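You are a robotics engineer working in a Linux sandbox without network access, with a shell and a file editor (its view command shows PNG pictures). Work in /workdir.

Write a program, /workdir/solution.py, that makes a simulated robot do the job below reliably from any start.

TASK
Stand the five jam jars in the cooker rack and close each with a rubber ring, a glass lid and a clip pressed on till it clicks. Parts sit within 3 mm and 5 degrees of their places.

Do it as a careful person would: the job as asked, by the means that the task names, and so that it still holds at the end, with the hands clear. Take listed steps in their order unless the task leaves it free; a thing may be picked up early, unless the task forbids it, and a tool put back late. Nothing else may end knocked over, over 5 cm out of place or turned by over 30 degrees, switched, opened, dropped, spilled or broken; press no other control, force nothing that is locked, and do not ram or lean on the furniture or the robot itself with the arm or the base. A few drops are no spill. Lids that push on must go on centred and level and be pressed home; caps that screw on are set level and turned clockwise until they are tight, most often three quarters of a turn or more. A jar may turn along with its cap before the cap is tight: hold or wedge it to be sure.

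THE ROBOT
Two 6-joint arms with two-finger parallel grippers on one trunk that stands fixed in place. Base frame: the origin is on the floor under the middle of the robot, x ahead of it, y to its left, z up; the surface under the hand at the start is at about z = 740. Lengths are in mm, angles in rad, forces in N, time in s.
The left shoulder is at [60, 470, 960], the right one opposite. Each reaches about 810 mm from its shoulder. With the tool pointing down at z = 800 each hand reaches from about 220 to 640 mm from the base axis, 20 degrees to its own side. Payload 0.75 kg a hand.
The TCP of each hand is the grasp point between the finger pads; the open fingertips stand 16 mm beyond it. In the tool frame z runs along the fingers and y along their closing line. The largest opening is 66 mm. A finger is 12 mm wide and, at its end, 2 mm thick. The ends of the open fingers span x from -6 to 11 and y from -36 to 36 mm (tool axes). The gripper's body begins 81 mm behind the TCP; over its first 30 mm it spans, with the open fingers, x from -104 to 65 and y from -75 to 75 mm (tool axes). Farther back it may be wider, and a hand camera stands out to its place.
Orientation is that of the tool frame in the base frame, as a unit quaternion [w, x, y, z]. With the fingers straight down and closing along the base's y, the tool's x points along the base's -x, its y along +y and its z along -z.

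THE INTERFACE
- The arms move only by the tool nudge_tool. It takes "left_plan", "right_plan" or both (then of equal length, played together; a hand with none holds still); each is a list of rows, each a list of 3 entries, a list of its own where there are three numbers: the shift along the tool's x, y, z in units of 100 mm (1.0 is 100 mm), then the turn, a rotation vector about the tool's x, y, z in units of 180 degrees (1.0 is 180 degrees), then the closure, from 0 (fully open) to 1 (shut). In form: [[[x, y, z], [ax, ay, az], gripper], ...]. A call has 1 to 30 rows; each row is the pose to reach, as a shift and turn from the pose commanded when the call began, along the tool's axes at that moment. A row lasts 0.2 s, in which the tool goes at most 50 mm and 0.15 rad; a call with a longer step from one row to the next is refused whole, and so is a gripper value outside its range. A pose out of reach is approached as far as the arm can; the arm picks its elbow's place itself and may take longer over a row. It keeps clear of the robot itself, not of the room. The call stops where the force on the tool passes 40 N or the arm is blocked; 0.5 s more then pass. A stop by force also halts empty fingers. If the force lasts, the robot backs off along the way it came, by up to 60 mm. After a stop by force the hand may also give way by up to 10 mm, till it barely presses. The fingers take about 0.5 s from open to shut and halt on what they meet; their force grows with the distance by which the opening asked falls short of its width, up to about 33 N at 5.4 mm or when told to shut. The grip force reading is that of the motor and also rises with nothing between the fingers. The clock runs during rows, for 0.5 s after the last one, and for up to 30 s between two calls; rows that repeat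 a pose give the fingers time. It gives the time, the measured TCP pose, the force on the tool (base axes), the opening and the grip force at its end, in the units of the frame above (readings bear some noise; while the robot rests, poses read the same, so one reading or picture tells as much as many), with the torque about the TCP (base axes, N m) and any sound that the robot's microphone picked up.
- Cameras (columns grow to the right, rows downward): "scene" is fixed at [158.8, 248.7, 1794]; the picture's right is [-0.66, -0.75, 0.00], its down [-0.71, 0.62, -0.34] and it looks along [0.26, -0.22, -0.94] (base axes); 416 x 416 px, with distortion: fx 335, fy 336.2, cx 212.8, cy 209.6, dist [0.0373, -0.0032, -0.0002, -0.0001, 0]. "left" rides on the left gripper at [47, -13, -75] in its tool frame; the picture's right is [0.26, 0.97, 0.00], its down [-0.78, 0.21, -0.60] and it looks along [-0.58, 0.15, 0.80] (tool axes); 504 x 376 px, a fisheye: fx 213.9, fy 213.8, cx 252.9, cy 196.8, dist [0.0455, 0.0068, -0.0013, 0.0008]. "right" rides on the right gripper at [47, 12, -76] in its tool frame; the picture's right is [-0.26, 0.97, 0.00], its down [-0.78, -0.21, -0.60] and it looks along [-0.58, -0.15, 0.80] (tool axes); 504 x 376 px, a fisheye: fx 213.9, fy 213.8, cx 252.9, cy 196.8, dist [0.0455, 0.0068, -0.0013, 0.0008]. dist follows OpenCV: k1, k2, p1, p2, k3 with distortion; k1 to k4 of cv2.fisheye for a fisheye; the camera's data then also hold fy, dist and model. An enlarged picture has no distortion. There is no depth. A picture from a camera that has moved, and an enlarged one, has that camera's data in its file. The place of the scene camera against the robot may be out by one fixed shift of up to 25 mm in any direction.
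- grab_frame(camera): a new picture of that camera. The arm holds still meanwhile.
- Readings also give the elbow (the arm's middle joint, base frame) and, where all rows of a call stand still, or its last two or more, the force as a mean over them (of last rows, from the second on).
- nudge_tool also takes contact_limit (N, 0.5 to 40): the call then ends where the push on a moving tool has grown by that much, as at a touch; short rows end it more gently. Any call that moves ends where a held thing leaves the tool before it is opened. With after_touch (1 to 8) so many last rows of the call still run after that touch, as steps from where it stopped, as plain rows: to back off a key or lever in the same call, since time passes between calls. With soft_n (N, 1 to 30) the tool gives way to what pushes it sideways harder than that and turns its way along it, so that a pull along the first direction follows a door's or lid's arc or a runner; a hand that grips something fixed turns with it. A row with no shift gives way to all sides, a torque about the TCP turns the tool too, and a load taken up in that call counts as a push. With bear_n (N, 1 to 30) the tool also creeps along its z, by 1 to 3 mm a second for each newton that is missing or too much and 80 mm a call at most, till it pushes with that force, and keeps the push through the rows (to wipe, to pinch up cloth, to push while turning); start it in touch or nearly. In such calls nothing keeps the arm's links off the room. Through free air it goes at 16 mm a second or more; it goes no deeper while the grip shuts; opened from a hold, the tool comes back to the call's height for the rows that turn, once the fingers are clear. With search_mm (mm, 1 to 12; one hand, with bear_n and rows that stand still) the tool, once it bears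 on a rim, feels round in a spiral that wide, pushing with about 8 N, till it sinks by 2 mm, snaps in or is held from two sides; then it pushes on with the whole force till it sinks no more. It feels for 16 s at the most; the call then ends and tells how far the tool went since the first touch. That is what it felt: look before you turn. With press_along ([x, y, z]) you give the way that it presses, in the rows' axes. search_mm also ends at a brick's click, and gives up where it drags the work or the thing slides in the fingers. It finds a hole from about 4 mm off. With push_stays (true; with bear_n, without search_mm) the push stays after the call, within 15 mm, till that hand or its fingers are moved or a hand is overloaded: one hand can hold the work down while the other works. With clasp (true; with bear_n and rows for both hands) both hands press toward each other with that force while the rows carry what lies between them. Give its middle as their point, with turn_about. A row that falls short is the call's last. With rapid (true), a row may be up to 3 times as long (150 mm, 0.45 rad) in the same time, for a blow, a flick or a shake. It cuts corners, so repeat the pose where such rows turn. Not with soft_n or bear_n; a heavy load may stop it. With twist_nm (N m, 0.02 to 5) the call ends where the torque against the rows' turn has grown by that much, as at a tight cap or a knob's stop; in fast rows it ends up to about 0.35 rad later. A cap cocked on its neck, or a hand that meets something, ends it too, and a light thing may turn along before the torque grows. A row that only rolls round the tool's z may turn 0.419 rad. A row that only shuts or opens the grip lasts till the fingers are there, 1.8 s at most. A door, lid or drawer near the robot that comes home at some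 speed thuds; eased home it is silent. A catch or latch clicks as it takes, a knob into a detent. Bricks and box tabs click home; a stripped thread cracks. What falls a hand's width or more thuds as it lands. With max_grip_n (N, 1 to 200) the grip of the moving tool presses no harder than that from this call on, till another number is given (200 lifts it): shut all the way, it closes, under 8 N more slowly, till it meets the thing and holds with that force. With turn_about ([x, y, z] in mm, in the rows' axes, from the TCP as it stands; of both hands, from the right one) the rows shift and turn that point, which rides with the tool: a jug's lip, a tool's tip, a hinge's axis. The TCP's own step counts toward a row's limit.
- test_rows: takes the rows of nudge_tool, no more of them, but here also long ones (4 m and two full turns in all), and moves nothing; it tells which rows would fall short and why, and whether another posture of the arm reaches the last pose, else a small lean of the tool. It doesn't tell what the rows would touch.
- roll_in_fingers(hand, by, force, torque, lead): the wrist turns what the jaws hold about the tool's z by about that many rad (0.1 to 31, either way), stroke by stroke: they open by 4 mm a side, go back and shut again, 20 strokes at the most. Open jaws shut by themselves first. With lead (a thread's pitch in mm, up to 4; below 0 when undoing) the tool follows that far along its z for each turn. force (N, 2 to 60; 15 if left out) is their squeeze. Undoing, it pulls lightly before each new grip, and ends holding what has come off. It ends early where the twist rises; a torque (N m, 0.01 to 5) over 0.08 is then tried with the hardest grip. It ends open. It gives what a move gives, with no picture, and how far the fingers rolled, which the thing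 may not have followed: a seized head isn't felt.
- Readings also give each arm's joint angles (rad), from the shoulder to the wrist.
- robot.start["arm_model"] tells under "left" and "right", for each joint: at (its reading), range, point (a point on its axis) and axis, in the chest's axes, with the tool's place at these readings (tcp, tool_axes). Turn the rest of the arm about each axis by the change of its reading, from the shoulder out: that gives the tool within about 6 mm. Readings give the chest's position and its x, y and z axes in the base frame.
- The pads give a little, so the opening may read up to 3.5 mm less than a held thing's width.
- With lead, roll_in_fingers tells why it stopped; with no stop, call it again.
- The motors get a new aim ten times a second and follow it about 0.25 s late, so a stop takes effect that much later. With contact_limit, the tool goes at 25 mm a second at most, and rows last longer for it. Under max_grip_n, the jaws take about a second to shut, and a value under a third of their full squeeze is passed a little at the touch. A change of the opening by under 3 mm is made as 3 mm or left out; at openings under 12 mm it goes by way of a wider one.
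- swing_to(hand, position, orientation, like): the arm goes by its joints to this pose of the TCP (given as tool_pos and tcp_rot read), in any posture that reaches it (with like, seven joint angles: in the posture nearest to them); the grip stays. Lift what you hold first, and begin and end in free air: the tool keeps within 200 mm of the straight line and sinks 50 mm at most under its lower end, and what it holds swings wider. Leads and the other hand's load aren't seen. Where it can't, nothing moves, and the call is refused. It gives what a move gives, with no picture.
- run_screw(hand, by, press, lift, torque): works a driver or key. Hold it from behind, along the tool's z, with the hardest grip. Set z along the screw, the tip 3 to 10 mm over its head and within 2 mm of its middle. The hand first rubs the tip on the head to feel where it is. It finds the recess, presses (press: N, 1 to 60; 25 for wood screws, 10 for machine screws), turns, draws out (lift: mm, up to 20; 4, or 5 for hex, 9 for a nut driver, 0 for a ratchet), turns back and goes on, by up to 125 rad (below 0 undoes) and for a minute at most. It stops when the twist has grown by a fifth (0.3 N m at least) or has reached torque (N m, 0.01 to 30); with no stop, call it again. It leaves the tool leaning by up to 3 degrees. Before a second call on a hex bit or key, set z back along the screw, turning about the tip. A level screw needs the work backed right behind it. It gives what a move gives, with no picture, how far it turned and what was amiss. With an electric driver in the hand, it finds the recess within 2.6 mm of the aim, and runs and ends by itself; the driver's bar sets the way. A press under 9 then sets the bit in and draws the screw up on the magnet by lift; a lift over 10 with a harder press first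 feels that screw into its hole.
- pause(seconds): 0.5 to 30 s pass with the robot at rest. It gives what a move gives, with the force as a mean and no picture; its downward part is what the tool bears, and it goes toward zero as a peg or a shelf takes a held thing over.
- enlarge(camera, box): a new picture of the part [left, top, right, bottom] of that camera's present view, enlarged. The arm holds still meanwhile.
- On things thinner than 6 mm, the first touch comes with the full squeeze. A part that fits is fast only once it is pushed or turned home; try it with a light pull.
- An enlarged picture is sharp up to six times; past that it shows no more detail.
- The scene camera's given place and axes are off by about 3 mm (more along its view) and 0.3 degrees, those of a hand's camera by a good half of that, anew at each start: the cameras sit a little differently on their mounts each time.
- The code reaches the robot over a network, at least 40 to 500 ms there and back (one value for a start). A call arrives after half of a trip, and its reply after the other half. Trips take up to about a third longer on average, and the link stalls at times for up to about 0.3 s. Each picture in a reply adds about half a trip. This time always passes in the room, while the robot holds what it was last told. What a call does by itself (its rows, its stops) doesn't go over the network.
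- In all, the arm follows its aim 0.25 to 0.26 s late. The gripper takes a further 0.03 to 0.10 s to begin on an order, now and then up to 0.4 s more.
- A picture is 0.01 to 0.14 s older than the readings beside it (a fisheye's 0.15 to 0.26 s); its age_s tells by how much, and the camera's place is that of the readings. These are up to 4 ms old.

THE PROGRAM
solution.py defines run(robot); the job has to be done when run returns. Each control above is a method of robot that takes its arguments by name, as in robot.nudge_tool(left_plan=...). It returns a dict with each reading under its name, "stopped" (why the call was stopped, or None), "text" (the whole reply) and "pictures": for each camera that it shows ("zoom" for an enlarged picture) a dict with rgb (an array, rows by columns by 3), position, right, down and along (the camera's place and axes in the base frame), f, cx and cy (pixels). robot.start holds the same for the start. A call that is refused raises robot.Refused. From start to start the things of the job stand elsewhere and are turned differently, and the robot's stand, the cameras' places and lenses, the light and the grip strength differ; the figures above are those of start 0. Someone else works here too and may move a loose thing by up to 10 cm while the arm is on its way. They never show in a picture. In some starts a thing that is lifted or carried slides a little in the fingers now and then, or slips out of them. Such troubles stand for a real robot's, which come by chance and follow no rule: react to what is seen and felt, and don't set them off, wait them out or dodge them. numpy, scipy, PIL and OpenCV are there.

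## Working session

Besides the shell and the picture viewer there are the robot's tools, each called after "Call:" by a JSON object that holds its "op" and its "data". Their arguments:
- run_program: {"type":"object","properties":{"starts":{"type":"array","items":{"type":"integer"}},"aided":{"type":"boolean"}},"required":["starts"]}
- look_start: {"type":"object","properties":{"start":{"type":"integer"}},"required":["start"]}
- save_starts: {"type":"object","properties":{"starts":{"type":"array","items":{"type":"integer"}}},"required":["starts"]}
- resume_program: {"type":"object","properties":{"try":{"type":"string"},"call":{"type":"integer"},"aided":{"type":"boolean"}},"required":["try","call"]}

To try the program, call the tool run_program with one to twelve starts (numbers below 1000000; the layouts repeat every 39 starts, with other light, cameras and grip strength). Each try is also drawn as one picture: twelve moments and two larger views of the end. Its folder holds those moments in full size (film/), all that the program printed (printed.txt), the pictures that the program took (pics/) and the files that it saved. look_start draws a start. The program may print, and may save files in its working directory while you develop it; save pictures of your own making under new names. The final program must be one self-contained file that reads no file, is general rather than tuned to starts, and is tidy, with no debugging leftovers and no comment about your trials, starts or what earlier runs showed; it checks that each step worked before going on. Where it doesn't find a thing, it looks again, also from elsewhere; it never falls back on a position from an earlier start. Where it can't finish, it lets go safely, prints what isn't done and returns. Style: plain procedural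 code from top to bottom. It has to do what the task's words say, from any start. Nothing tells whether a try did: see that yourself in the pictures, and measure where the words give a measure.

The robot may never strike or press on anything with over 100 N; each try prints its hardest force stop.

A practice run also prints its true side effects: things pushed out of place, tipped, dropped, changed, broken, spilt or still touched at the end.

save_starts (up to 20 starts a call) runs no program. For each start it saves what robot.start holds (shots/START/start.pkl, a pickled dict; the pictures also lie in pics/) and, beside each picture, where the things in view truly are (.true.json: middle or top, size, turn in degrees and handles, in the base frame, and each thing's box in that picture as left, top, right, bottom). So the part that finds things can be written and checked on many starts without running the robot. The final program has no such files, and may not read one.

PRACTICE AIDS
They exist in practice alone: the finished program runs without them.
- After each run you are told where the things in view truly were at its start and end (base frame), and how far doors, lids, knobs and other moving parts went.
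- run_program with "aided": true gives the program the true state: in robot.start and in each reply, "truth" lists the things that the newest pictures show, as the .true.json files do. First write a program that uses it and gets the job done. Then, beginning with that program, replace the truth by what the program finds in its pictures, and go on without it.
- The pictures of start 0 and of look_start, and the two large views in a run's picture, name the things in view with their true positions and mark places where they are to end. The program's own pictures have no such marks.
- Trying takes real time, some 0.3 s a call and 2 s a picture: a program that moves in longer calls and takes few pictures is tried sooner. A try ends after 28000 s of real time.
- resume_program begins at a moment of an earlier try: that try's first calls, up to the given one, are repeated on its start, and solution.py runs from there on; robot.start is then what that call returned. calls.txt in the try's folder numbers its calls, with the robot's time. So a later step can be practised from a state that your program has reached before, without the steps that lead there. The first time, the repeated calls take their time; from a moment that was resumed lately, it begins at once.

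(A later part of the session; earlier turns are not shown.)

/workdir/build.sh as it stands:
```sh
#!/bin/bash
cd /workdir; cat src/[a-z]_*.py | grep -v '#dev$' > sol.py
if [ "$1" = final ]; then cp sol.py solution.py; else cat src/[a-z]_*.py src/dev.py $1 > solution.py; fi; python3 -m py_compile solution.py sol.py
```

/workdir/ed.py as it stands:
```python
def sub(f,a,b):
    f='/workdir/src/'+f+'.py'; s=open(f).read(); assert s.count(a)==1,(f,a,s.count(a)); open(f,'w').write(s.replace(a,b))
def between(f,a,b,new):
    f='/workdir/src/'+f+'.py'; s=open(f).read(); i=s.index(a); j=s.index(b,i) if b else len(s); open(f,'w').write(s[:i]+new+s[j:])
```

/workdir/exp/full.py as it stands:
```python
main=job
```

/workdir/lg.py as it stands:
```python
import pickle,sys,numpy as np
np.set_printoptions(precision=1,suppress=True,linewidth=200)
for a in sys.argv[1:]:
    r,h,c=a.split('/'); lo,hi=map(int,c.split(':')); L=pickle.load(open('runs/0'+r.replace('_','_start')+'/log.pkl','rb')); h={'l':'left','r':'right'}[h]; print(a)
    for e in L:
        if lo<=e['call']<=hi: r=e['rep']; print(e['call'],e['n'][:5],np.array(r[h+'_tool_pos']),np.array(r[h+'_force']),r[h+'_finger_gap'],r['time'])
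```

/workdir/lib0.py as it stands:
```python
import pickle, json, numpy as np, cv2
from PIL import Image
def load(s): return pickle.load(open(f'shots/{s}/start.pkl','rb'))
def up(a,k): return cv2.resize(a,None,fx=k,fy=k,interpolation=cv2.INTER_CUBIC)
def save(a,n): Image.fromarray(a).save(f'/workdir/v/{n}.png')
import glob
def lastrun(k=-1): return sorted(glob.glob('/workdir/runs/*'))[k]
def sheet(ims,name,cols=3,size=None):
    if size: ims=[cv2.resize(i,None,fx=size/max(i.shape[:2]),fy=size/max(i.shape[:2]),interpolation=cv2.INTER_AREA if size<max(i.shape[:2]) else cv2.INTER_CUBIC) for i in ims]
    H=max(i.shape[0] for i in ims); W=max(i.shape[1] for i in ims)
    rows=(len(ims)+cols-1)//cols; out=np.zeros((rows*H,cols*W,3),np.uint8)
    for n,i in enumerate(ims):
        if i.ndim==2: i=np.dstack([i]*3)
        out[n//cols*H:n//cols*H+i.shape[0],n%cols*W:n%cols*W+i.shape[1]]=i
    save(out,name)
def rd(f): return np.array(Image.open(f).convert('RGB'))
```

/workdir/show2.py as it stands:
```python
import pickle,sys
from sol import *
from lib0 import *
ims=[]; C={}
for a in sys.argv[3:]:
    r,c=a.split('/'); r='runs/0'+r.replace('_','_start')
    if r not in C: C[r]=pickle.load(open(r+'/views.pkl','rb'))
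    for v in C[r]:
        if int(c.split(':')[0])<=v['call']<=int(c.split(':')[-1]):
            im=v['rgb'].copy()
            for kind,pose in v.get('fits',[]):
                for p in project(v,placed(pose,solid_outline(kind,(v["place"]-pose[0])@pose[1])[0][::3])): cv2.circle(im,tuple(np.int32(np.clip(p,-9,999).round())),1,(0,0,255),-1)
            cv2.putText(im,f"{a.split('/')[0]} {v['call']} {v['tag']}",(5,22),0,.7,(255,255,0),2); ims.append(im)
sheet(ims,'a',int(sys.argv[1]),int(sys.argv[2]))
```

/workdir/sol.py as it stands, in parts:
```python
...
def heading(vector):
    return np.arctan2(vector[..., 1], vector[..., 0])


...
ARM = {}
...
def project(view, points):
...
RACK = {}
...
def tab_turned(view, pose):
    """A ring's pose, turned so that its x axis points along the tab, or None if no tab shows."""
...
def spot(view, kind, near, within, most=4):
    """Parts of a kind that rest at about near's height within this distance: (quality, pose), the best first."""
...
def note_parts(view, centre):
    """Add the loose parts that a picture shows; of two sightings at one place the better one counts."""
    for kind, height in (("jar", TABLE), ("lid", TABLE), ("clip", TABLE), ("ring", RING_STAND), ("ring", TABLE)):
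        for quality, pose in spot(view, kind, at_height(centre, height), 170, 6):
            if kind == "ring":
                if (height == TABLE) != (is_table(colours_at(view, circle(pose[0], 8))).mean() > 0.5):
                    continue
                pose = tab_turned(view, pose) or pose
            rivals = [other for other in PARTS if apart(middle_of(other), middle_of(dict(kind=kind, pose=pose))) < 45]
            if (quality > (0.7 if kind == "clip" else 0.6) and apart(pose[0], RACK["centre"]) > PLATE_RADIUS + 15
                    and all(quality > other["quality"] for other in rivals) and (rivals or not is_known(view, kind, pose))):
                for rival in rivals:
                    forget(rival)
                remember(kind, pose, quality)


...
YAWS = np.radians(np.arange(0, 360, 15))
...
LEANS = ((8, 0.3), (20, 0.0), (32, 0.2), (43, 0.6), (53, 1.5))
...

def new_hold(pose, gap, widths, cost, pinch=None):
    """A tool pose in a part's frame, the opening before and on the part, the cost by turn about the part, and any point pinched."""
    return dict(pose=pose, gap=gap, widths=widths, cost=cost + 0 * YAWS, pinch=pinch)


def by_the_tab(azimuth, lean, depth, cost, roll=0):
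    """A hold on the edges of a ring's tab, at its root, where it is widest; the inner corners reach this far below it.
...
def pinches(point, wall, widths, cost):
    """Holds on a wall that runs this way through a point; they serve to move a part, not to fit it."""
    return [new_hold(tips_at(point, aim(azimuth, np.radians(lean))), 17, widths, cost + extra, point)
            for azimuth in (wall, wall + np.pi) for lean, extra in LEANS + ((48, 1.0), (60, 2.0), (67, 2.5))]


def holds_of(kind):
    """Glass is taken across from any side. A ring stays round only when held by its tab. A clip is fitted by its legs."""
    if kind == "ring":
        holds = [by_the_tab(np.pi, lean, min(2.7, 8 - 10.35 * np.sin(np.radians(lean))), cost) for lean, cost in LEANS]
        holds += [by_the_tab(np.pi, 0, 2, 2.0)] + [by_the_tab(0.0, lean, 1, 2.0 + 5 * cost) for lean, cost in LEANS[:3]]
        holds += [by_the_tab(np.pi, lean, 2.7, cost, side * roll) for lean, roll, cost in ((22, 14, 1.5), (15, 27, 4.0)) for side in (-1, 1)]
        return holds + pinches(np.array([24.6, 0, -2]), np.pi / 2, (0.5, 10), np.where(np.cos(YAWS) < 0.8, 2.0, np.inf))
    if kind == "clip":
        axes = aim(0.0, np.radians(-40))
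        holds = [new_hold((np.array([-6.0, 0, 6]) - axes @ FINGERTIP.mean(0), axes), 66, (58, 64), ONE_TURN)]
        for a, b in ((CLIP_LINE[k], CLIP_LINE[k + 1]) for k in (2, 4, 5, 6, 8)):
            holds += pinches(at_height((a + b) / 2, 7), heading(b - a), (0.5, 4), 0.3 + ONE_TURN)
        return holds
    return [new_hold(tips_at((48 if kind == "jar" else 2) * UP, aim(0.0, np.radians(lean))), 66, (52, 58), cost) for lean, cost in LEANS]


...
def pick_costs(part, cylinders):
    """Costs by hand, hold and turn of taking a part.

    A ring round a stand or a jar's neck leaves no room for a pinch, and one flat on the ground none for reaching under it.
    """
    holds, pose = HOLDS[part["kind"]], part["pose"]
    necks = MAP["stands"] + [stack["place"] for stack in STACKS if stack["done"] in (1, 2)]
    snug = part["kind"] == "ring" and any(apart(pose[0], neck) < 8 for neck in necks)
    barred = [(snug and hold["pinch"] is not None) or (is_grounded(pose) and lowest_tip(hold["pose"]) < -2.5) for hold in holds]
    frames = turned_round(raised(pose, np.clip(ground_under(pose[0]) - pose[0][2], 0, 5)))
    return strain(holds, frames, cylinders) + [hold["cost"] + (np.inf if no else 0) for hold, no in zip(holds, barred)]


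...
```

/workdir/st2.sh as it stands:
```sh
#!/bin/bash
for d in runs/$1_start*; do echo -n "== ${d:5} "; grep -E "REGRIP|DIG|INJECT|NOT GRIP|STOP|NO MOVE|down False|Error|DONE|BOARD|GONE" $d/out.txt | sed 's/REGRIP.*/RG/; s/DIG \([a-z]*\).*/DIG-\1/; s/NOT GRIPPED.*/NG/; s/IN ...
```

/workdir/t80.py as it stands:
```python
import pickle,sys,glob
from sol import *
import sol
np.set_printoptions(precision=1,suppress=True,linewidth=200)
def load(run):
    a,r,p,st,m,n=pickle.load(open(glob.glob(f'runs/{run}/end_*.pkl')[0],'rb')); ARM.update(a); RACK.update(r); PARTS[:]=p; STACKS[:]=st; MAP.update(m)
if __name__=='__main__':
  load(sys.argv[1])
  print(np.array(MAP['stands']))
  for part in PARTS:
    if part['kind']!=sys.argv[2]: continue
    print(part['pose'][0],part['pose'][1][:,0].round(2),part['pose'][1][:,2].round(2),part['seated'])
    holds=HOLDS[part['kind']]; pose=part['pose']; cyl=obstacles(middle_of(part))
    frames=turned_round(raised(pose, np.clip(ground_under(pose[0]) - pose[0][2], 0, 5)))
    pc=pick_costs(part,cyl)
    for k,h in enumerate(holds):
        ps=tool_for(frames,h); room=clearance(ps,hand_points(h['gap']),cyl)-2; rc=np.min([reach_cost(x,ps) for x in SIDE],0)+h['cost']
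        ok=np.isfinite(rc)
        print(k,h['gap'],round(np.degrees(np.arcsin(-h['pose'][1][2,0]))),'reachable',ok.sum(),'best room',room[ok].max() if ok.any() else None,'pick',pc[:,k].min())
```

```bash
cd /workdir && python3 - <<'E'
from ed import *
between('e_plan','        holds = [by_the_tab(np.pi, lean, min(2.7','        return holds + pinches(np.array([24.6','''        holds = [by_the_tab(np.pi, lean, cost) for lean, cost in LEANS + ((0, 2.0),)] + [by_the_tab(0.0, lean, 2.0 + 5 * cost) for lean, cost in LEANS[:3]]
        holds += [by_the_tab(np.pi, lean, cost, side * sweep) for lean, sweep, cost in ((43, 15, 1.8), (43, 25, 2.4), (53, 28, 3.2)) for side in (-1, 1)]
''')
sub('e_plan','''def new_hold(pose, gap, widths, cost, pinch=None):
    """A tool pose in a part's frame, the opening before and on the part, the cost by turn about the part, and any point pinched."""
    return dict(pose=pose, gap=gap, widths=widths, cost=cost + 0 * YAWS, pinch=pinch)''','''def new_hold(pose, gap, widths, cost, pinch=None, sweep=0):
    """A tool pose in a part's frame, the opening before and on the part, the cost by turn about the part, and any point pinched."""
    return dict(pose=pose, gap=gap, widths=widths, cost=cost + 0 * YAWS, pinch=pinch, sweep=sweep)''')
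sub('e_plan','''    A ring round a stand or a jar's neck leaves no room for a pinch, and one flat on the ground none for reaching under it.
''','''    Round a stand or a jar's neck a ring can be swept but not pinched; flat on the ground it leaves no room for reaching under it.
''')
sub('e_plan','''    barred = [(snug and hold["pinch"] is not None) or (is_grounded''','''    barred = [(hold["pinch"] is not None if snug else hold["sweep"]) or (is_grounded''')
E
./build.sh exp/full.py; cat > t88.py <<'E'
from t80 import *
from lib0 import *
import sol
ims=[]
for run in sys.argv[1:]:
    a,r,p,st,m,n=pickle.load(open(sorted(glob.glob(f'runs/{run}/state_*.pkl'),key=lambda f:int(f.split('_')[-1][:-4]))[0],'rb')); ARM.update(a); RACK.update(r)
    V=[v for v in pickle.load(open(f'runs/{run}/views.pkl','rb')) if v['tag']=='survey' and v['call']<=n]
    for q in p:
        if q['kind']=='ring' and q['pose'][1][0,0]==1:
            for v in V:
                px=project(v,q['pose'][0]); h,w=v['rgb'].shape[:2]
                if 20<px[0]<w-20 and 20<px[1]<h-20:
                    v['fingers']=np.float32(v['fingers'])
                    s=spot(v,'ring',q['pose'][0],20,1)
                    if not s: continue
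                    t=tab_turned(v,s[0][1]); print(run,v['call'],round(s[0][0],2),round(q['quality'],2),None if t is None else round(np.degrees(heading(t[1][:,0]))))
                    im=cv2.getRectSubPix(v['rgb'],(140,140),tuple(map(float,px))); ims.append(cv2.resize(im,(420,420)))
sheet(ims,'a',4,330)
E
OMP_NUM_THREADS=1 timeout 300 python3 t88.py 046_start23 050_start62
```

```text
046_start23 111 0.97 0.97 139
046_start23 114 0.97 0.97 138
046_start23 117 0.97 0.97 None
046_start23 120 0.99 0.97 None
050_start62 111 0.97 0.97 137
050_start62 114 0.97 0.97 138
050_start62 117 0.97 0.97 None
050_start62 120 0.97 0.97 137
```

View /workdir/v/a.png

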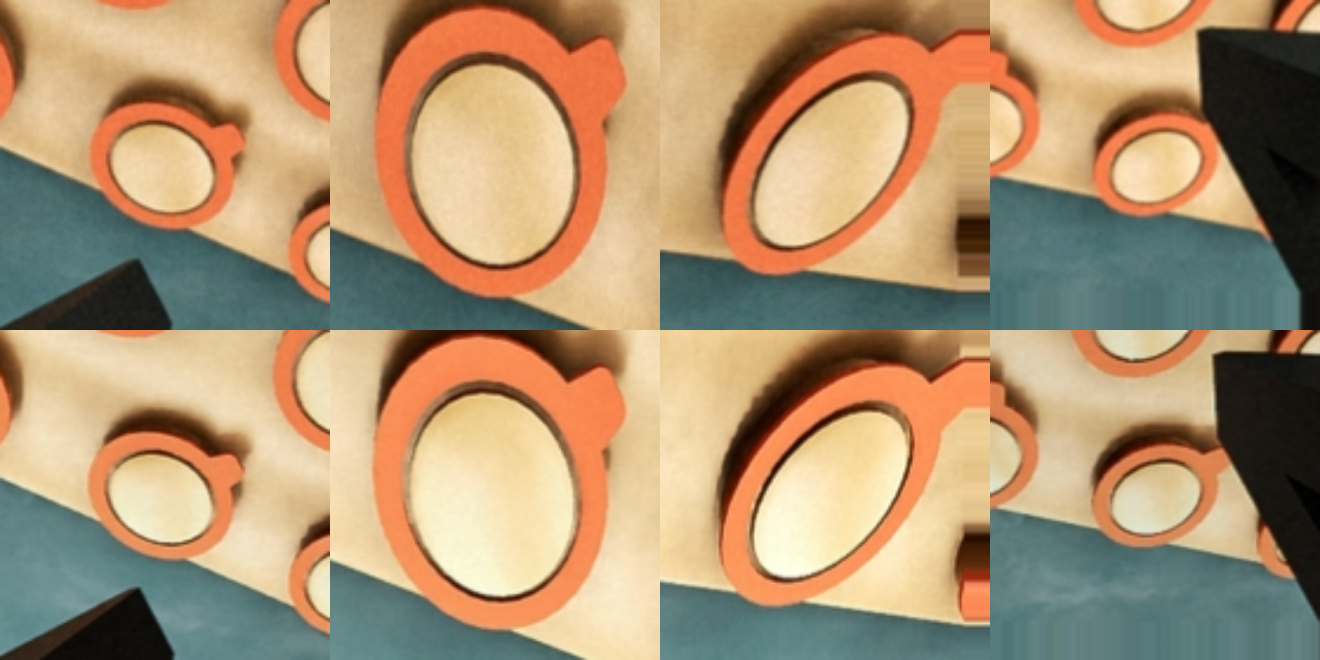

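```bash
cd /workdir && python3 - <<'E'
from ed import *
sub('d_world','''                pose = tab_turned(view, pose) or pose
''','''                with_tab = tab_turned(view, pose)
                pose, quality = with_tab or pose, quality - 0.1 * (with_tab is None)
''')
E
./build.sh exp/full.py; cat t45.py; OMP_NUM_THREADS=1 timeout 500 python3 t45.py 0 050_start62 2>&1 | tail -30
```

```text
# planner only: whole job with perfect execution, with the rack shifted and turned
import sys,time
from sol import *
from t14 import state
np.set_printoptions(precision=0,suppress=True,linewidth=200)
for d in sys.argv[2:]:
    state('runs/'+d); rng=np.random.default_rng(int(sys.argv[1])); t=time.time()
    if int(sys.argv[1]):
        RACK['centre']=RACK['centre']+np.r_[rng.uniform(-10,25),rng.uniform(-25,25),0]; RACK['yaw']+=rng.uniform(-.35,.35)
        for s,p in zip(STACKS,on_rack(SOCKETS)): s['place']=p
    out=[]
    def do(m):
        forget(m['part']); end=m['end'] if m['kind']=='clip' or m['kind']=='ring' else (m['end'][0],np.eye(3)); out.append(f"{m['kind'][0]}{'' if m['stack'] else '~'}{m['cost']:.0f}"); return end
    for part in PARTS[:]:
        m=plan_move([part],STACKS[0],directly=False) if in_the_racks_lee(part) else None
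        if m: remember(m['kind'],do(m),2)
    while un:=[s for s in STACKS if s['done']<4 and s['tries']<9]:
        s=min(un,key=precedence); kind=KINDS[s['done']]; here=[p for p in parts_at(s) if p['kind']==kind]
        if here:
            forget(here[0]); s.update(done=s['done']+1,tries=0)
            if kind=='ring': s['tab']=heading(here[0]['pose'][1][:,0])
            continue
        s['tries']+=1; m=plan_move([p for p in PARTS if p['kind']==kind],s)
        if m is None: out.append('NOMOVE'); s['tries']=9
        else: remember(kind,do(m),2)
    print(d,RACK['centre'][:2],[s['done'] for s in STACKS],' '.join(out),round(time.time()-t),flush=True)
050_start62 [484. 145.] [4, 4, 1, 4, 4] c~9 j0 j0 j0 j0 j0 r4 r1 r4 r0 r2 r3 NOMOVE l1 l3 l2 l2 c4 c~5 c1 c~4 c1 c~5 c1 19
```

Call:
{"op": "run_program", "data": {"starts": [101,140,179,48,42,51,47,45]}}

```text
start 101: the program ran to its end; ended at 1727 s after 1088 calls; force stops 0; side effects: none; picture: runs/052_start101/film.png
truly, at the start (base frame, mm): cooker rack middle [486.0, 139.0, 761.0], turned 0.0 degrees; jam jar middle [369.0, 453.0, 773.0], turned 76.0 degrees; rubber ring middle [648.0, -71.0, 761.0], turned -74.0 degrees; glass lid middle [462.0, -23.0, 745.0], turned -89.0 degrees; jam jar middle [379.0, 344.0, 773.0], turned -37.0 degrees; rubber ring middle [642.0, -153.0, 761.0], turned -129.0 degrees; glass lid middle [474.0, -156.0, 745.0], turned -88.0 degrees; jam jar middle [622.0, 344.0, 773.0], turned 19.0 degrees; rubber ring middle [635.0, -241.0, 761.0], turned -89.0 degrees; jam jar middle [622.0, 452.0, 773.0], turned 112.0 degrees; rubber ring middle [567.0, -109.0, 761.0], turned -54.0 degrees; glass lid middle [376.0, -83.0, 745.0], turned -93.0 degrees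; jam jar middle [492.0, 564.0, 773.0], turned 147.0 degrees; rubber ring middle [560.0, -191.0, 761.0], turned -109.0 degrees; glass lid middle [397.0, -181.0, 745.0], turned -97.0 degrees; jar clip middle [534.0, 296.0, 747.0], turned 179.0 degrees
truly, at the end (base frame, mm): cooker rack middle [486.0, 139.0, 761.0], turned 0.0 degrees; jam jar middle [416.0, 162.0, 781.0], turned -136.0 degrees; rubber ring middle [412.0, 161.0, 809.0], turned -74.0 degrees; glass lid middle [488.0, 214.0, 816.0], turned -58.0 degrees; jam jar middle [487.0, 214.0, 781.0], turned -106.0 degrees; rubber ring middle [443.0, 75.0, 809.0], turned -7.0 degrees; glass lid middle [443.0, 79.0, 816.0], turned -133.0 degrees; jam jar middle [560.0, 161.0, 781.0], turned -26.0 degrees; glass lid middle [534.0, 78.0, 816.0], turned -136.0 degrees; jam jar middle [534.0, 78.0, 781.0], turned 82.0 degrees; rubber ring middle [487.0, 218.0, 809.0], turned -162.0 degrees; glass lid middle [560.0, 160.0, 816.0], turned -107.0 degrees; jam jar middle [443.0, 79.0, 781.0], turned 48.0 degrees; rubber ring middle [561.0, 164.0, 809.0], turned 166.0 degrees; glass lid middle [416.0, 162.0, 816.0], turned -6.0 degrees; jar clip middle [487.0, 214.0, 815.0], turned -13.0 degrees

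start 140: the program ran to its end; ended at 2126 s after 1103 calls; force stops 0; side effects: none; picture: runs/052_start140/film.png
truly, at the start (base frame, mm): cooker rack middle [486.0, 139.0, 761.0], turned 0.0 degrees; jam jar middle [370.0, 453.0, 773.0], turned 76.0 degrees; rubber ring middle [648.0, -71.0, 761.0], turned -74.0 degrees; glass lid middle [462.0, -23.0, 745.0], turned -89.0 degrees; jam jar middle [379.0, 344.0, 773.0], turned -37.0 degrees; rubber ring middle [642.0, -153.0, 761.0], turned -129.0 degrees; glass lid middle [474.0, -156.0, 745.0], turned -88.0 degrees; jam jar middle [622.0, 344.0, 773.0], turned 19.0 degrees; rubber ring middle [635.0, -241.0, 761.0], turned -89.0 degrees; glass lid middle [457.0, -277.0, 745.0], turned -61.0 degrees; jam jar middle [622.0, 452.0, 773.0], turned 112.0 degrees; rubber ring middle [567.0, -109.0, 761.0], turned -54.0 degrees; glass lid middle [376.0, -83.0, 745.0], turned -93.0 degrees; jam jar middle [492.0, 563.0, 773.0], turned 147.0 degrees; rubber ring middle [560.0, -191.0, 761.0], turned -109.0 degrees; glass lid middle [397.0, -181.0, 745.0], turned -97.0 degrees
truly, at the end (base frame, mm): cooker rack middle [486.0, 139.0, 761.0], turned 0.0 degrees; jam jar middle [416.0, 162.0, 781.0], turned -138.0 degrees; glass lid middle [486.0, 212.0, 816.0], turned -60.0 degrees; jam jar middle [486.0, 213.0, 781.0], turned -105.0 degrees; rubber ring middle [413.0, 161.0, 809.0], turned -74.0 degrees; glass lid middle [444.0, 78.0, 816.0], turned -147.0 degrees; jam jar middle [560.0, 161.0, 781.0], turned -27.0 degrees; rubber ring middle [531.0, 73.0, 809.0], turned -28.0 degrees; glass lid middle [533.0, 76.0, 816.0], turned -139.0 degrees; jam jar middle [533.0, 76.0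, 781.0], turned 81.0 degrees; rubber ring middle [486.0, 216.0, 809.0], turned -177.0 degrees; glass lid middle [560.0, 160.0, 816.0], turned -93.0 degrees; jam jar middle [444.0, 78.0, 781.0], turned 8.0 degrees; rubber ring middle [561.0, 164.0, 809.0], turned 165.0 degrees; glass lid middle [417.0, 163.0, 816.0], turned -5.0 degrees; jar clip middle [486.0, 213.0, 815.0], turned -13.0 degrees

start 179: the program ran to its end; ended at 1581 s after 997 calls; force stops 0; side effects: none; picture: runs/052_start179/film.png
truly, at the start (base frame, mm): cooker rack middle [486.0, 139.0, 761.0], turned 0.0 degrees; jam jar middle [370.0, 453.0, 773.0], turned 76.0 degrees; rubber ring middle [648.0, -71.0, 761.0], turned -74.0 degrees; glass lid middle [462.0, -23.0, 745.0], turned -89.0 degrees; jam jar middle [379.0, 344.0, 773.0], turned -37.0 degrees; rubber ring middle [642.0, -153.0, 761.0], turned -129.0 degrees; glass lid middle [474.0, -156.0, 745.0], turned -88.0 degrees; jam jar middle [622.0, 344.0, 773.0], turned 19.0 degrees; rubber ring middle [635.0, -241.0, 761.0], turned -89.0 degrees; glass lid middle [457.0, -277.0, 745.0], turned -61.0 degrees; jam jar middle [622.0, 452.0, 773.0], turned 112.0 degrees; rubber ring middle [567.0, -109.0, 761.0], turned -54.0 degrees; glass lid middle [376.0, -83.0, 745.0], turned -93.0 degrees; jam jar middle [492.0, 563.0, 773.0], turned 147.0 degrees; rubber ring middle [560.0, -191.0, 761.0], turned -109.0 degrees; glass lid middle [397.0, -181.0, 745.0], turned -97.0 degrees
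truly, at the end (base frame, mm): cooker rack middle [486.0, 139.0, 761.0], turned 0.0 degrees; jam jar middle [414.0, 162.0, 781.0], turned -135.0 degrees; rubber ring middle [412.0, 160.0, 809.0], turned -43.0 degrees; glass lid middle [488.0, 214.0, 816.0], turned -58.0 degrees; jam jar middle [488.0, 214.0, 781.0], turned -112.0 degrees; rubber ring middle [442.0, 76.0, 809.0], turned -37.0 degrees; glass lid middle [444.0, 78.0, 816.0], turned -11.0 degrees; jam jar middle [561.0, 162.0, 781.0], turned -27.0 degrees; rubber ring middle [533.0, 75.0, 809.0], turned -31.0 degrees; glass lid middle [533.0, 78.0, 816.0], turned -150.0 degrees; jam jar middle [534.0, 78.0, 781.0], turned 80.0 degrees; rubber ring middle [487.0, 218.0, 809.0], turned -165.0 degrees; glass lid middle [561.0, 162.0, 816.0], turned -93.0 degrees; jam jar middle [444.0, 78.0, 781.0], turned 41.0 degrees; rubber ring middle [562.0, 165.0, 809.0], turned 163.0 degrees; glass lid middle [414.0, 162.0, 816.0], turned -7.0 degrees

start 48: the program ran to its end; ended at 1719 s after 1201 calls; force stops 0; side effects: none; picture: runs/052_start48/film.png
truly, at the start (base frame, mm): cooker rack middle [473.0, 123.0, 761.0], turned -89.0 degrees; jam jar middle [298.0, 482.0, 773.0], turned -42.0 degrees; rubber ring middle [605.0, -88.0, 761.0], turned -72.0 degrees; glass lid middle [306.0, 86.0, 745.0], turned -27.0 degrees; jam jar middle [600.0, 374.0, 773.0], turned -87.0 degrees; rubber ring middle [603.0, -170.0, 761.0], turned -127.0 degrees; glass lid middle [404.0, -85.0, 745.0], turned 95.0 degrees; jam jar middle [361.0, 392.0, 773.0], turned 18.0 degrees; rubber ring middle [599.0, -258.0, 761.0], turned -87.0 degrees; glass lid middle [429.0, -268.0, 745.0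], turned -102.0 degrees; jam jar middle [408.0, 484.0, 773.0], turned 131.0 degrees; rubber ring middle [526.0, -129.0, 761.0], turned -52.0 degrees; glass lid middle [316.0, -66.0, 745.0], turned 3.0 degrees; jam jar middle [442.0, 326.0, 773.0], turned -88.0 degrees; rubber ring middle [522.0, -211.0, 761.0], turned -107.0 degrees; glass lid middle [338.0, -284.0, 745.0], turned 93.0 degrees
truly, at the end (base frame, mm): cooker rack middle [473.0, 123.0, 761.0], turned -89.0 degrees; jam jar middle [409.0, 169.0, 781.0], turned -80.0 degrees; rubber ring middle [406.0, 168.0, 809.0], turned -81.0 degrees; glass lid middle [551.0, 122.0, 816.0], turned -102.0 degrees; jam jar middle [497.0, 51.0, 781.0], turned -94.0 degrees; glass lid middle [409.0, 169.0, 816.0], turned 6.0 degrees; jam jar middle [413.0, 80.0, 781.0], turned -115.0 degrees; rubber ring middle [495.0, 48.0, 809.0], turned -37.0 degrees; glass lid middle [497.0, 52.0, 816.0], turned 138.0 degrees; jam jar middle [497.0, 194.0, 781.0], turned -4.0 degrees; rubber ring middle [549.0, 126.0, 809.0], turned -153.0 degrees; glass lid middle [497.0, 193.0, 816.0], turned 33.0 degrees; jam jar middle [550.0, 122.0, 781.0], turned -105.0 degrees; rubber ring middle [496.0, 197.0, 809.0], turned 9.0 degrees; glass lid middle [413.0, 80.0, 816.0], turned -10.0 degrees; jar clip middle [317.0, 241.0, 747.0], turned -86.0 degrees
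EXC

start 42: the program ran to its end; ended at 1840 s after 1203 calls; force stops 0; side effects: jam clip is still touched; picture: runs/052_start42/film.png
truly, at the start (base frame, mm): cooker rack middle [556.0, 98.0, 761.0], turned -106.0 degrees; jam jar middle [786.0, 409.0, 773.0], turned -129.0 degrees; rubber ring middle [643.0, -162.0, 761.0], turned -70.0 degrees; glass lid middle [463.0, -112.0, 745.0], turned -94.0 degrees; jam jar middle [626.0, 313.0, 773.0], turned -119.0 degrees; rubber ring middle [644.0, -244.0, 761.0], turned -125.0 degrees; glass lid middle [445.0, -209.0, 745.0], turned -86.0 degrees; jam jar middle [517.0, 352.0, 773.0], turned -72.0 degrees; rubber ring middle [644.0, -333.0, 761.0], turned -85.0 degrees; glass lid middle [381.0, -349.0, 745.0], turned -156.0 degrees; jam jar middle [655.0, 420.0, 773.0], turned 164.0 degrees; rubber ring middle [565.0, -206.0, 761.0], turned -50.0 degrees; glass lid middle [361.0, 1.0, 745.0], turned -152.0 degrees; jam jar middle [325.0, 260.0, 773.0], turned 141.0 degrees; rubber ring middle [565.0, -289.0, 761.0], turned -105.0 degrees; glass lid middle [364.0, -161.0, 745.0], turned 100.0 degrees
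truly, at the end (base frame, mm): cooker rack middle [556.0, 98.0, 761.0], turned -106.0 degrees; jam jar middle [509.0, 158.0, 781.0], turned -176.0 degrees; rubber ring middle [599.0, 164.0, 809.0], turned -149.0 degrees; glass lid middle [463.0, -112.0, 745.0], turned -94.0 degrees; jam jar middle [561.0, 22.0, 781.0], turned -165.0 degrees; rubber ring middle [490.0, 69.0, 767.0], turned -74.0 degrees; glass lid middle [445.0, -209.0, 745.0], turned -86.0 degrees; jam jar middle [631.0, 75.0, 781.0], turned 167.0 degrees; rubber ring middle [626.0, 78.0, 809.0], turned -119.0 degrees; glass lid middle [560.0, 22.0, 816.0], turned -36.0 degrees; jam jar middle [601.0, 160.0, 781.0], turned 120.0 degrees; rubber ring middle [557.0, 19.0, 809.0], turned -61.0 degrees; glass lid middle [601.0, 161.0, 816.0], turned -123.0 degrees; jam jar middle [548.0, 87.0, 774.0], turned 18.0 degrees; rubber ring middle [693.0, 120.0, 745.0], turned -99.0 degrees; glass lid middle [631.0, 76.0, 816.0], turned 115.0 degrees
EXC

start 51: the program ran to its end; ended at 1300 s after 854 calls; force stops 0; side effects: none; picture: runs/052_start51/film.png
truly, at the start (base frame, mm): cooker rack middle [541.0, 15.0, 761.0], turned -91.0 degrees; jam jar middle [764.0, 299.0, 773.0], turned -91.0 degrees; rubber ring middle [648.0, -197.0, 761.0], turned -66.0 degrees; glass lid middle [370.0, -82.0, 745.0], turned -116.0 degrees; jam jar middle [674.0, 291.0, 773.0], turned 18.0 degrees; rubber ring middle [654.0, -279.0, 761.0], turned -121.0 degrees; glass lid middle [475.0, -245.0, 745.0], turned -95.0 degrees; jam jar middle [366.0, 97.0, 773.0], turned 150.0 degrees; rubber ring middle [659.0, -367.0, 761.0], turned -81.0 degrees; glass lid middle [467.0, -331.0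, 745.0], turned 4.0 degrees; jam jar middle [565.0, 344.0, 773.0], turned -41.0 degrees; rubber ring middle [573.0, -246.0, 761.0], turned -46.0 degrees; glass lid middle [385.0, -197.0, 745.0], turned -4.0 degrees; jam jar middle [425.0, 390.0, 773.0], turned -155.0 degrees; rubber ring middle [577.0, -328.0, 761.0], turned -101.0 degrees; glass lid middle [368.0, -306.0, 745.0], turned -23.0 degrees
truly, at the end (base frame, mm): cooker rack middle [541.0, 15.0, 761.0], turned -91.0 degrees; jam jar middle [482.0, 60.0, 781.0], turned -93.0 degrees; rubber ring middle [562.0, -59.0, 809.0], turned -11.0 degrees; glass lid middle [567.0, 85.0, 816.0], turned -85.0 degrees; jam jar middle [481.0, -28.0, 781.0], turned -10.0 degrees; rubber ring middle [478.0, -30.0, 809.0], turned -55.0 degrees; glass lid middle [482.0, -28.0, 816.0], turned -35.0 degrees; jam jar middle [563.0, -55.0, 781.0], turned 120.0 degrees; rubber ring middle [617.0, 9.0, 809.0], turned -37.0 degrees; glass lid middle [564.0, -55.0, 816.0], turned 127.0 degrees; jam jar middle [567.0, 85.0, 781.0], turned -55.0 degrees; glass lid middle [483.0, 59.0, 816.0], turned -94.0 degrees; jam jar middle [619.0, 12.0, 781.0], turned -80.0 degrees; glass lid middle [620.0, 12.0, 816.0], turned -23.0 degrees; jar clip middle [563.0, -55.0, 815.0], turned 167.0 degrees; jar clip middle [481.0, -28.0, 815.0], turned 93.0 degrees

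start 47: the program ran to its end; ended at 1252 s after 889 calls; force stops 0; side effects: none; picture: runs/052_start47/film.png
truly, at the start (base frame, mm): cooker rack middle [543.0, -19.0, 761.0], turned -96.0 degrees; jam jar middle [770.0, 285.0, 773.0], turned -126.0 degrees; rubber ring middle [647.0, -231.0, 761.0], turned -71.0 degrees; glass lid middle [352.0, -22.0, 745.0], turned 11.0 degrees; jam jar middle [534.0, 172.0, 773.0], turned -47.0 degrees; rubber ring middle [647.0, -313.0, 761.0], turned -126.0 degrees; glass lid middle [473.0, -234.0, 745.0], turned 111.0 degrees; jam jar middle [669.0, 210.0, 773.0], turned -92.0 degrees; rubber ring middle [646.0, -402.0, 761.0], turned -86.0 degrees; glass lid middle [465.0, -358.0, 745.0], turned -89.0 degrees; jam jar middle [637.0, 312.0, 773.0], turned 171.0 degrees; rubber ring middle [569.0, -274.0, 761.0], turned -51.0 degrees; glass lid middle [372.0, -283.0, 745.0], turned -41.0 degrees; jam jar middle [313.0, 66.0, 773.0], turned -53.0 degrees; rubber ring middle [567.0, -357.0, 761.0], turned -106.0 degrees; glass lid middle [374.0, -421.0, 745.0], turned -130.0 degrees
truly, at the end (base frame, mm): cooker rack middle [543.0, -19.0, 761.0], turned -96.0 degrees; jam jar middle [489.0, 32.0, 781.0], turned -128.0 degrees; rubber ring middle [485.0, 30.0, 809.0], turned -74.0 degrees; glass lid middle [576.0, 48.0, 816.0], turned -4.0 degrees; jam jar middle [576.0, 48.0, 781.0], turned -17.0 degrees; rubber ring middle [618.0, -28.0, 809.0], turned -72.0 degrees; glass lid middle [562.0, -93.0, 816.0], turned 173.0 degrees; jam jar middle [479.0, -60.0, 781.0], turned -124.0 degrees; rubber ring middle [475.0, -61.0, 809.0], turned -75.0 degrees; glass lid middle [488.0,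 32.0, 816.0], turned 61.0 degrees; jam jar middle [622.0, -26.0, 781.0], turned -158.0 degrees; rubber ring middle [562.0, -97.0, 809.0], turned 3.0 degrees; glass lid middle [622.0, -26.0, 816.0], turned 79.0 degrees; jam jar middle [561.0, -93.0, 781.0], turned -98.0 degrees; rubber ring middle [574.0, 45.0, 809.0], turned -28.0 degrees; glass lid middle [479.0, -60.0, 816.0], turned 5.0 degrees

start 45: the program ran to its end; ended at 1484 s after 848 calls; force stops 0; side effects: none; picture: runs/052_start45/film.png
truly, at the start (base frame, mm): cooker rack middle [467.0, 19.0, 761.0], turned -89.0 degrees; jam jar middle [480.0, 485.0, 773.0], turned -49.0 degrees; rubber ring middle [605.0, -162.0, 761.0], turned -68.0 degrees; glass lid middle [317.0, -168.0, 745.0], turned -137.0 degrees; jam jar middle [751.0, 328.0, 773.0], turned 145.0 degrees; rubber ring middle [609.0, -244.0, 761.0], turned -123.0 degrees; glass lid middle [430.0, -230.0, 745.0], turned -112.0 degrees; jam jar middle [555.0, 235.0, 773.0], turned 65.0 degrees; rubber ring middle [612.0, -333.0, 761.0], turned -83.0 degrees; glass lid middle [390.0, -327.0, 745.0], turned -131.0 degrees; jam jar middle [322.0, 236.0, 773.0], turned 9.0 degrees; rubber ring middle [528.0, -210.0, 761.0], turned -48.0 degrees; glass lid middle [310.0, -1.0, 745.0], turned 179.0 degrees; jam jar middle [444.0, 232.0, 773.0], turned 167.0 degrees; rubber ring middle [531.0, -292.0, 761.0], turned -103.0 degrees; glass lid middle [288.0, -338.0, 745.0], turned -141.0 degrees
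truly, at the end (base frame, mm): cooker rack middle [467.0, 19.0, 761.0], turned -89.0 degrees; jam jar middle [542.0, 21.0, 781.0], turned 123.0 degrees; rubber ring middle [539.0, 19.0, 809.0], turned -52.0 degrees; glass lid middle [542.0, 21.0, 816.0], turned 119.0 degrees; jam jar middle [407.0, 62.0, 781.0], turned 151.0 degrees; glass lid middle [408.0, 62.0, 816.0], turned -6.0 degrees; jam jar middle [493.0, -52.0, 781.0], turned -26.0 degrees; rubber ring middle [405.0, 60.0, 809.0], turned -59.0 degrees; glass lid middle [493.0, -51.0, 816.0], turned 124.0 degrees; jam jar middle [492.0, 90.0, 781.0], turned -49.0 degrees; rubber ring middle [491.0, -55.0, 809.0], turned -20.0 degrees; glass lid middle [493.0, 90.0, 816.0], turned -165.0 degrees; jam jar middle [408.0, -28.0, 781.0], turned 116.0 degrees; rubber ring middle [490.0, 88.0, 809.0], turned -35.0 degrees; glass lid middle [409.0, -29.0, 816.0], turned 115.0 degrees; jar clip middle [492.0, 90.0, 815.0], turned -19.0 degrees
```

```bash
cd /workdir; ./st2.sh 052 | grep -v '^$' | cut -c1-420; for s in 48 42; do echo == $s; grep -E "MOVE|NOT GRIP|PUT FAIL|STOP|DIG|GONE|BOARD|kept" runs/052_start$s/out.txt | sed -E 's/ +/ /g; s/\[ /[/g' | cut -c1-110 | awk '{n=substr($1,2)+0} n>300'; done
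```

```text
== 052_start101 448:DF 476:NG 494:BOARD MOVED 1088:DONE [4, 4, 4, 4, 4] 
== 052_start140 480:SLIP 481:NG 499:BOARD MOVED 1103:DONE [4, 4, 4, 4, 4] 
== 052_start179 611:NG 997:DONE [4, 4, 4, 4, 4] 
== 052_start42 329:SLIP 548:SLIP 548:DF 612:NG 918:NG 945:NG 1016:NM-ring 1115:DF     if NCALL[0]>CAP[0]: raise RuntimeError('cap') RuntimeError: cap 1201:DONE [4, 3, 1, 1, 3] 
== 052_start45 264:NG 848:DONE [4, 4, 4, 4, 4] 
== 052_start47 888:DONE [4, 4, 4, 4, 4] 
== 052_start48 352:SLIP 366:DIG-ring 431:SLIP 902:SLIP 1177:DF     if NCALL[0]>CAP[0]: raise RuntimeError('cap') RuntimeError: cap 1201:DONE [4, 3, 3, 3, 4] 
== 052_start51 338:DF 854:DONE [4, 4, 4, 4, 4] 
== 48
[332] MOVE ring left 20 32 0.39 [400.1 80.5 807.6] -> [477.8 202.8 808. ] seat
[352] STOP stopped (left hand): the held thing left the tool; the commanded pose is now the measured one
[352] PUT FAILED 0.0
[366] DIG ring [557. 86.2 748.4] {'place': array([532.2, 133.7, 748. ]), 'done': 1, 'tab': 0.0, 'tries': 0, 'r
[366] MOVE jar left 20 66 3.44 [532.2 133.7 748. ] -> [590. 320. 740.] relay
[392] MOVE ring left 20 17 10.03 [557. 86.2 748.4] -> [550. 400. 746.] relay
[417] MOVE jar left 20 66 0.22 [588.9 320.8 740. ] -> [532.2 133.7 748. ] seat
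[431] STOP stopped in row 4 (left hand): the held thing left the tool; the commanded pose is now the measured 
[431] PUT FAILED 0.0
[439] MOVE jar left 20 66 0.22 [582.2 322.5 739.7] -> [532.2 133.7 748. ] seat
[467] MOVE ring left 0 32 2.67 [551.1 399.3 740.3] -> [477.8 202.8 808. ] seat
[495] MOVE ring right 20 32 4.06 [526.9 -114.1 760. ] -> [399.9 80.4 808. ] seat
[525] MOVE ring left 20 32 0.65 [400.4 84.8 808. ] -> [533.6 134.4 808. ] seat
[556] MOVE ring right 32 32 2.91 [604.8 -69.8 760. ] -> [391. 170. 808.] seat
[587] MOVE ring left 8 32 1.61 [389.9 165.2 812.2] -> [391. 170. 808.] seat
[618] MOVE ring left 20 32 0.41 [389. 171.6 810.8] -> [391. 170. 808.] seat
[647] MOVE ring right 20 32 0.84 [608.4 -240.7 760. ] -> [487.7 60.5 808. ] seat
[676] MOVE ring right 20 32 1.58 [606.5 -155.1 760. ] -> [399.9 80.4 808. ] seat
[704] kept state
[704] MOVE lid left 20 66 0.15 [311.8 -66.1 740. ] -> [477.4 202.2 810. ] seat
[731] MOVE lid left 20 66 0.38 [293.6 84.7 740. ] -> [532.7 136.2 810. ] seat
[758] MOVE lid left 32 66 0.81 [400. -80.2 740. ] -> [391.9 173.2 810. ] seat
[788] MOVE lid right 32 66 0.88 [435.9 -260.4 740. ] -> [484.8 61.9 810. ] seat
[818] MOVE lid right 32 66 0.69 [346.3 -281.1 740. ] -> [400.2 84.9 810. ] seat
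[845] kept state
[845] MOVE clip left -40 66 1.18 [451.2 481.6 739.9] -> [534. 128. 821.4] seat
[883] MOVE clip left -40 66 2.56 [505.4 551.8 740. ] -> [490.5 65.9 821.4] seat
[902] STOP stopped (left hand): the held thing left the tool; the commanded pose is now the measured one
[902] PUT FAILED 0.0
[1149] MOVE clip left -40 66 3.35 [298.4 595.5 740. ] -> [490.5 65.9 821.4] seat
[1196] MOVE clip left 20 17 4.24 [617.1 619.7 740. ] -> [350. 480. 740.] relay
[1201] kept end
== 42
[311] MOVE ring left 20 32 0.49 [467.8 80. 807.9] -> [581.9 170.4 808. ] seat
[329] STOP stopped (left hand): the held thing left the tool; the commanded pose is now the measured one
[329] PUT FAILED 0.0
[343] MOVE ring right 32 32 4.62 [626.9 -150.4 760. ] -> [467.4 80.2 808. ] seat
[377] MOVE ring left 20 32 0.84 [467.9 84.7 807.8] -> [581.9 170.4 808. ] seat
[406] MOVE ring right 32 32 6.52 [626.2 -322.9 760. ] -> [467.4 80.2 808. ] seat
[437] MOVE ring left 32 32 1.74 [468.6 84.7 807.9] -> [610.2 87.1 808. ] seat
[467] MOVE ring left 32 32 4.35 [608.8 88.2 811.9] -> [610.2 87.1 808. ] seat
[495] MOVE ring right 32 32 5.12 [626.1 -236.8 760. ] -> [467.4 80.2 808. ] seat
[525] MOVE ring left 20 32 0.26 [467.7 84. 808.3] -> [491.2 164.7 808. ] seat
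[548] STOP stopped in row 4 (left hand): the held thing left the tool; the commanded pose is now the measured 
[549] PUT FAILED 0.0
[564] MOVE ring right 20 32 5.36 [547.5 -194. 760. ] -> [467.4 80.2 808. ] seat
[585] PUT FAILED 10.3
[603] MOVE ring left 8 17 8.32 [400.7 155.5 744.6] -> [530. 400. 746.] relay
[612] NOT GRIPPED [4.5 -4.7 7.4] F [-2.6 1.4 8.3]
[619] MOVE ring right 32 32 8.07 [556.2 -186.6 759.8] -> [467.4 80.2 808. ] seat
[639] PUT FAILED 12.2
[657] MOVE ring right 20 32 9.48 [556.3 -186.5 759.2] -> [467.4 80.2 808. ] seat
[676] PUT FAILED 12.5
[695] MOVE ring right 32 32 8.93 [555.9 -187.1 759.5] -> [467.4 80.2 808. ] seat
[714] PUT FAILED 12.2
[735] MOVE ring right 32 32 8.71 [554.3 -186.6 760.5] -> [467.4 80.2 808. ] seat
[755] PUT FAILED 11.0
[776] MOVE ring right 43 32 6.35 [554.3 -187.4 760.8] -> [467.4 80.2 808. ] seat
[795] PUT FAILED 10.6
[814] MOVE ring right 32 32 4.63 [557.6 -186.4 759. ] -> [542.8 32.3 808. ] seat
[843] MOVE ring left 8 17 7.79 [400.3 156. 748.5] -> [530. 400. 746.] relay
[871] MOVE ring left 0 32 2.22 [528.2 399.8 740.4] -> [467.4 80.2 808. ] seat
[889] PUT FAILED 12.5
[907] MOVE ring left 0 32 2.22 [527.4 399.4 740.3] -> [467.4 80.2 808. ] seat
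[918] NOT GRIPPED [0. 0.1 1.9] F [-4.1 1.6 7.1]
[934] MOVE ring left 0 32 2.61 [527.7 398.9 741. ] -> [467.4 80.2 808. ] seat
[945] NOT GRIPPED [0.2 0.3 1.8] F [-5.5 1.4 6.7]
[961] MOVE ring left 20 32 3.12 [527.7 398.7 741.2] -> [467.4 80.2 808. ] seat
[987] MOVE ring left 32 32 6.6 [466.1 77.7 763.9] -> [467.4 80.2 808. ] seat
[1016] NO MOVE ring [array([467.7, 78.3, 766.2])]
[1029] MOVE lid left 20 66 0.15 [342.4 14.4 740. ] -> [582.4 170.9 810. ] seat
[1040] MOVE lid left 20 66 0.21 [326.3 -47.6 740. ] -> [582.4 170.9 810. ] seat
[1064] MOVE lid left 43 66 2.02 [344.5 -148.8 740. ] -> [610.3 87. 810. ] seat
[1090] MOVE lid right 43 66 1.52 [360.2 -337. 740. ] -> [541.9 32. 810. ] seat
[1128] MOVE clip left -40 66 2.27 [416. 515. 740.] -> [617.8 85.2 821.4] seat
[1165] MOVE clip left -40 66 0.93 [328.4 420.3 740. ] -> [582.8 164.4 821.4] seat
[1201] kept end
```

```bash
cd /workdir && awk '{n=substr($1,2)+0} n>=525 && n<=603' runs/052_start42/out.txt | sed -E 's/ +/ /g; s/\[ /[/g' | cut -c1-170; python3 show2.py 4 340 52_42/525:603 | tail -1; python3 lg.py 52_42/l/536:552
```

```text
[525] sight ring 1.05 [-0.3 -0.3 0.3] deg [0. 0. 0.]
[525] cover 0.97 tilt 0.0
[525] MOVE ring left 20 32 0.26 [467.7 84. 808.3] -> [491.2 164.7 808. ] seat
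[532] sight ring 1.04 [-0.1 0.3 0.3] deg [0. 0. 0.]
[532] cover 0.97 tilt 0.0
[538] gentle 12.5
[539] grip ring 11.8 miss [-2.5 0.9 -4.3] F [-2.7 2.5 1. ] 12.19
[545] held ring 0.74 [-1.8 0.4 -0. ] deg [-0.5 -1. -0.5]
[545] under jar 0.77 [2.3 1.5 0. ] deg [0. 0. 0.]
[548] STOP stopped in row 4 (left hand): the held thing left the tool; the commanded pose is now the measured one
[548] down False miss [-3.4 2.9 4.3] F [0.2 0. 2.1] 0.0
[549] PUT FAILED 0.0
[555] stray 0.98 [400.3 155.4 749.1]
[561] sight ring 1.0 [0.4 0.1 -4.6] deg [0. 0. 0.]
[561] cover 0.97 tilt 0.0
[564] rack seen [0.1 0.2 0. ] -0.25
[564] MOVE ring right 20 32 5.36 [547.5 -194. 760. ] -> [467.4 80.2 808. ] seat
[570] sight ring 1.03 [0.8 1.6 0.3] deg [0. 0. 0.]
[570] cover 0.9 tilt 0.0
[578] gentle 13.3
[579] grip ring 12.5 miss [0.7 0.7 0.9] F [-0.3 0.1 2.8] 13.36
[585] held ring 0.87 [-0.3 -0.3 0.5] deg [0.6 -0.9 0.1]
[585] under jar 0.21 [-4.6 4.7 0. ] deg [0. 0. 0.]
[585] PUT FAILED 10.3
[597] sight ring 0.98 [7.9 5.7 -0.4] deg [-10.8 16.3 -0. ]
[597] cover 0.92 tilt 19.62
[603] rack seen [-0.1 0. 0. ] -0.18
[603] MOVE ring left 8 17 8.32 [400.7 155.5 744.6] -> [530. 400. 746.] relay
52_42/l/536:552
536 nudge [459.5  65.7 829.7] [ 0.6 -0.9  1.6] 31.9 801.7
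537 nudge [459.2  66.3 816.7] [ 0.3 -1.8  1.2] 31.9 803.6
538 nudge [456.8  67.7 812.6] [-2.5  1.4  0.6] 12.5 806.3
539 nudge [456.9  67.4 812.5] [-2.4  2.   1.2] 11.8 807.6
540 nudge [455.   67.4 839.7] [-0.6  0.1 -5. ] 11.4 809.5
541 nudge [454.   66.8 891. ] [ 0.4  0.2 -4.2] 11.4 811.2
542 swing [488.4 187.1 893.1] [ 5.4 -3.8 -2.3] 11.4 813.5
543 nudge [488.2 187.1 893.1] [ 6.  -3.4 -2.2] 11.4 814.3
544 nudge [495.7 182.7 879.5] [-2.5  2.8 16.7] 11.4 815.9
546 nudge [495.3 183.6 877.1] [-8.5  5.5 23. ] 11.0 818.1
547 nudge [485.9 193.5 832.3] [ 1.4 -0.5  2.7] 8.7 821.1
548 nudge [486.7 191.6 820.7] [0.2 0.  2.1] 0.0 822.3
549 nudge [488.7 189.4 858.1] [-0.5  0.1 -2.7] 0.0 824.4
550 nudge [489.5 189.8 859.9] [ 1.4 -0.1 -2.3] 31.9 825.8
551 nudge [488.2 190.9 906.4] [-0.7 -0.3 -2.5] 31.9 828.2
552 nudge [488.6 188.8 908.9] [-1.9 -0.3 -2.1] 66.1 829.7
```

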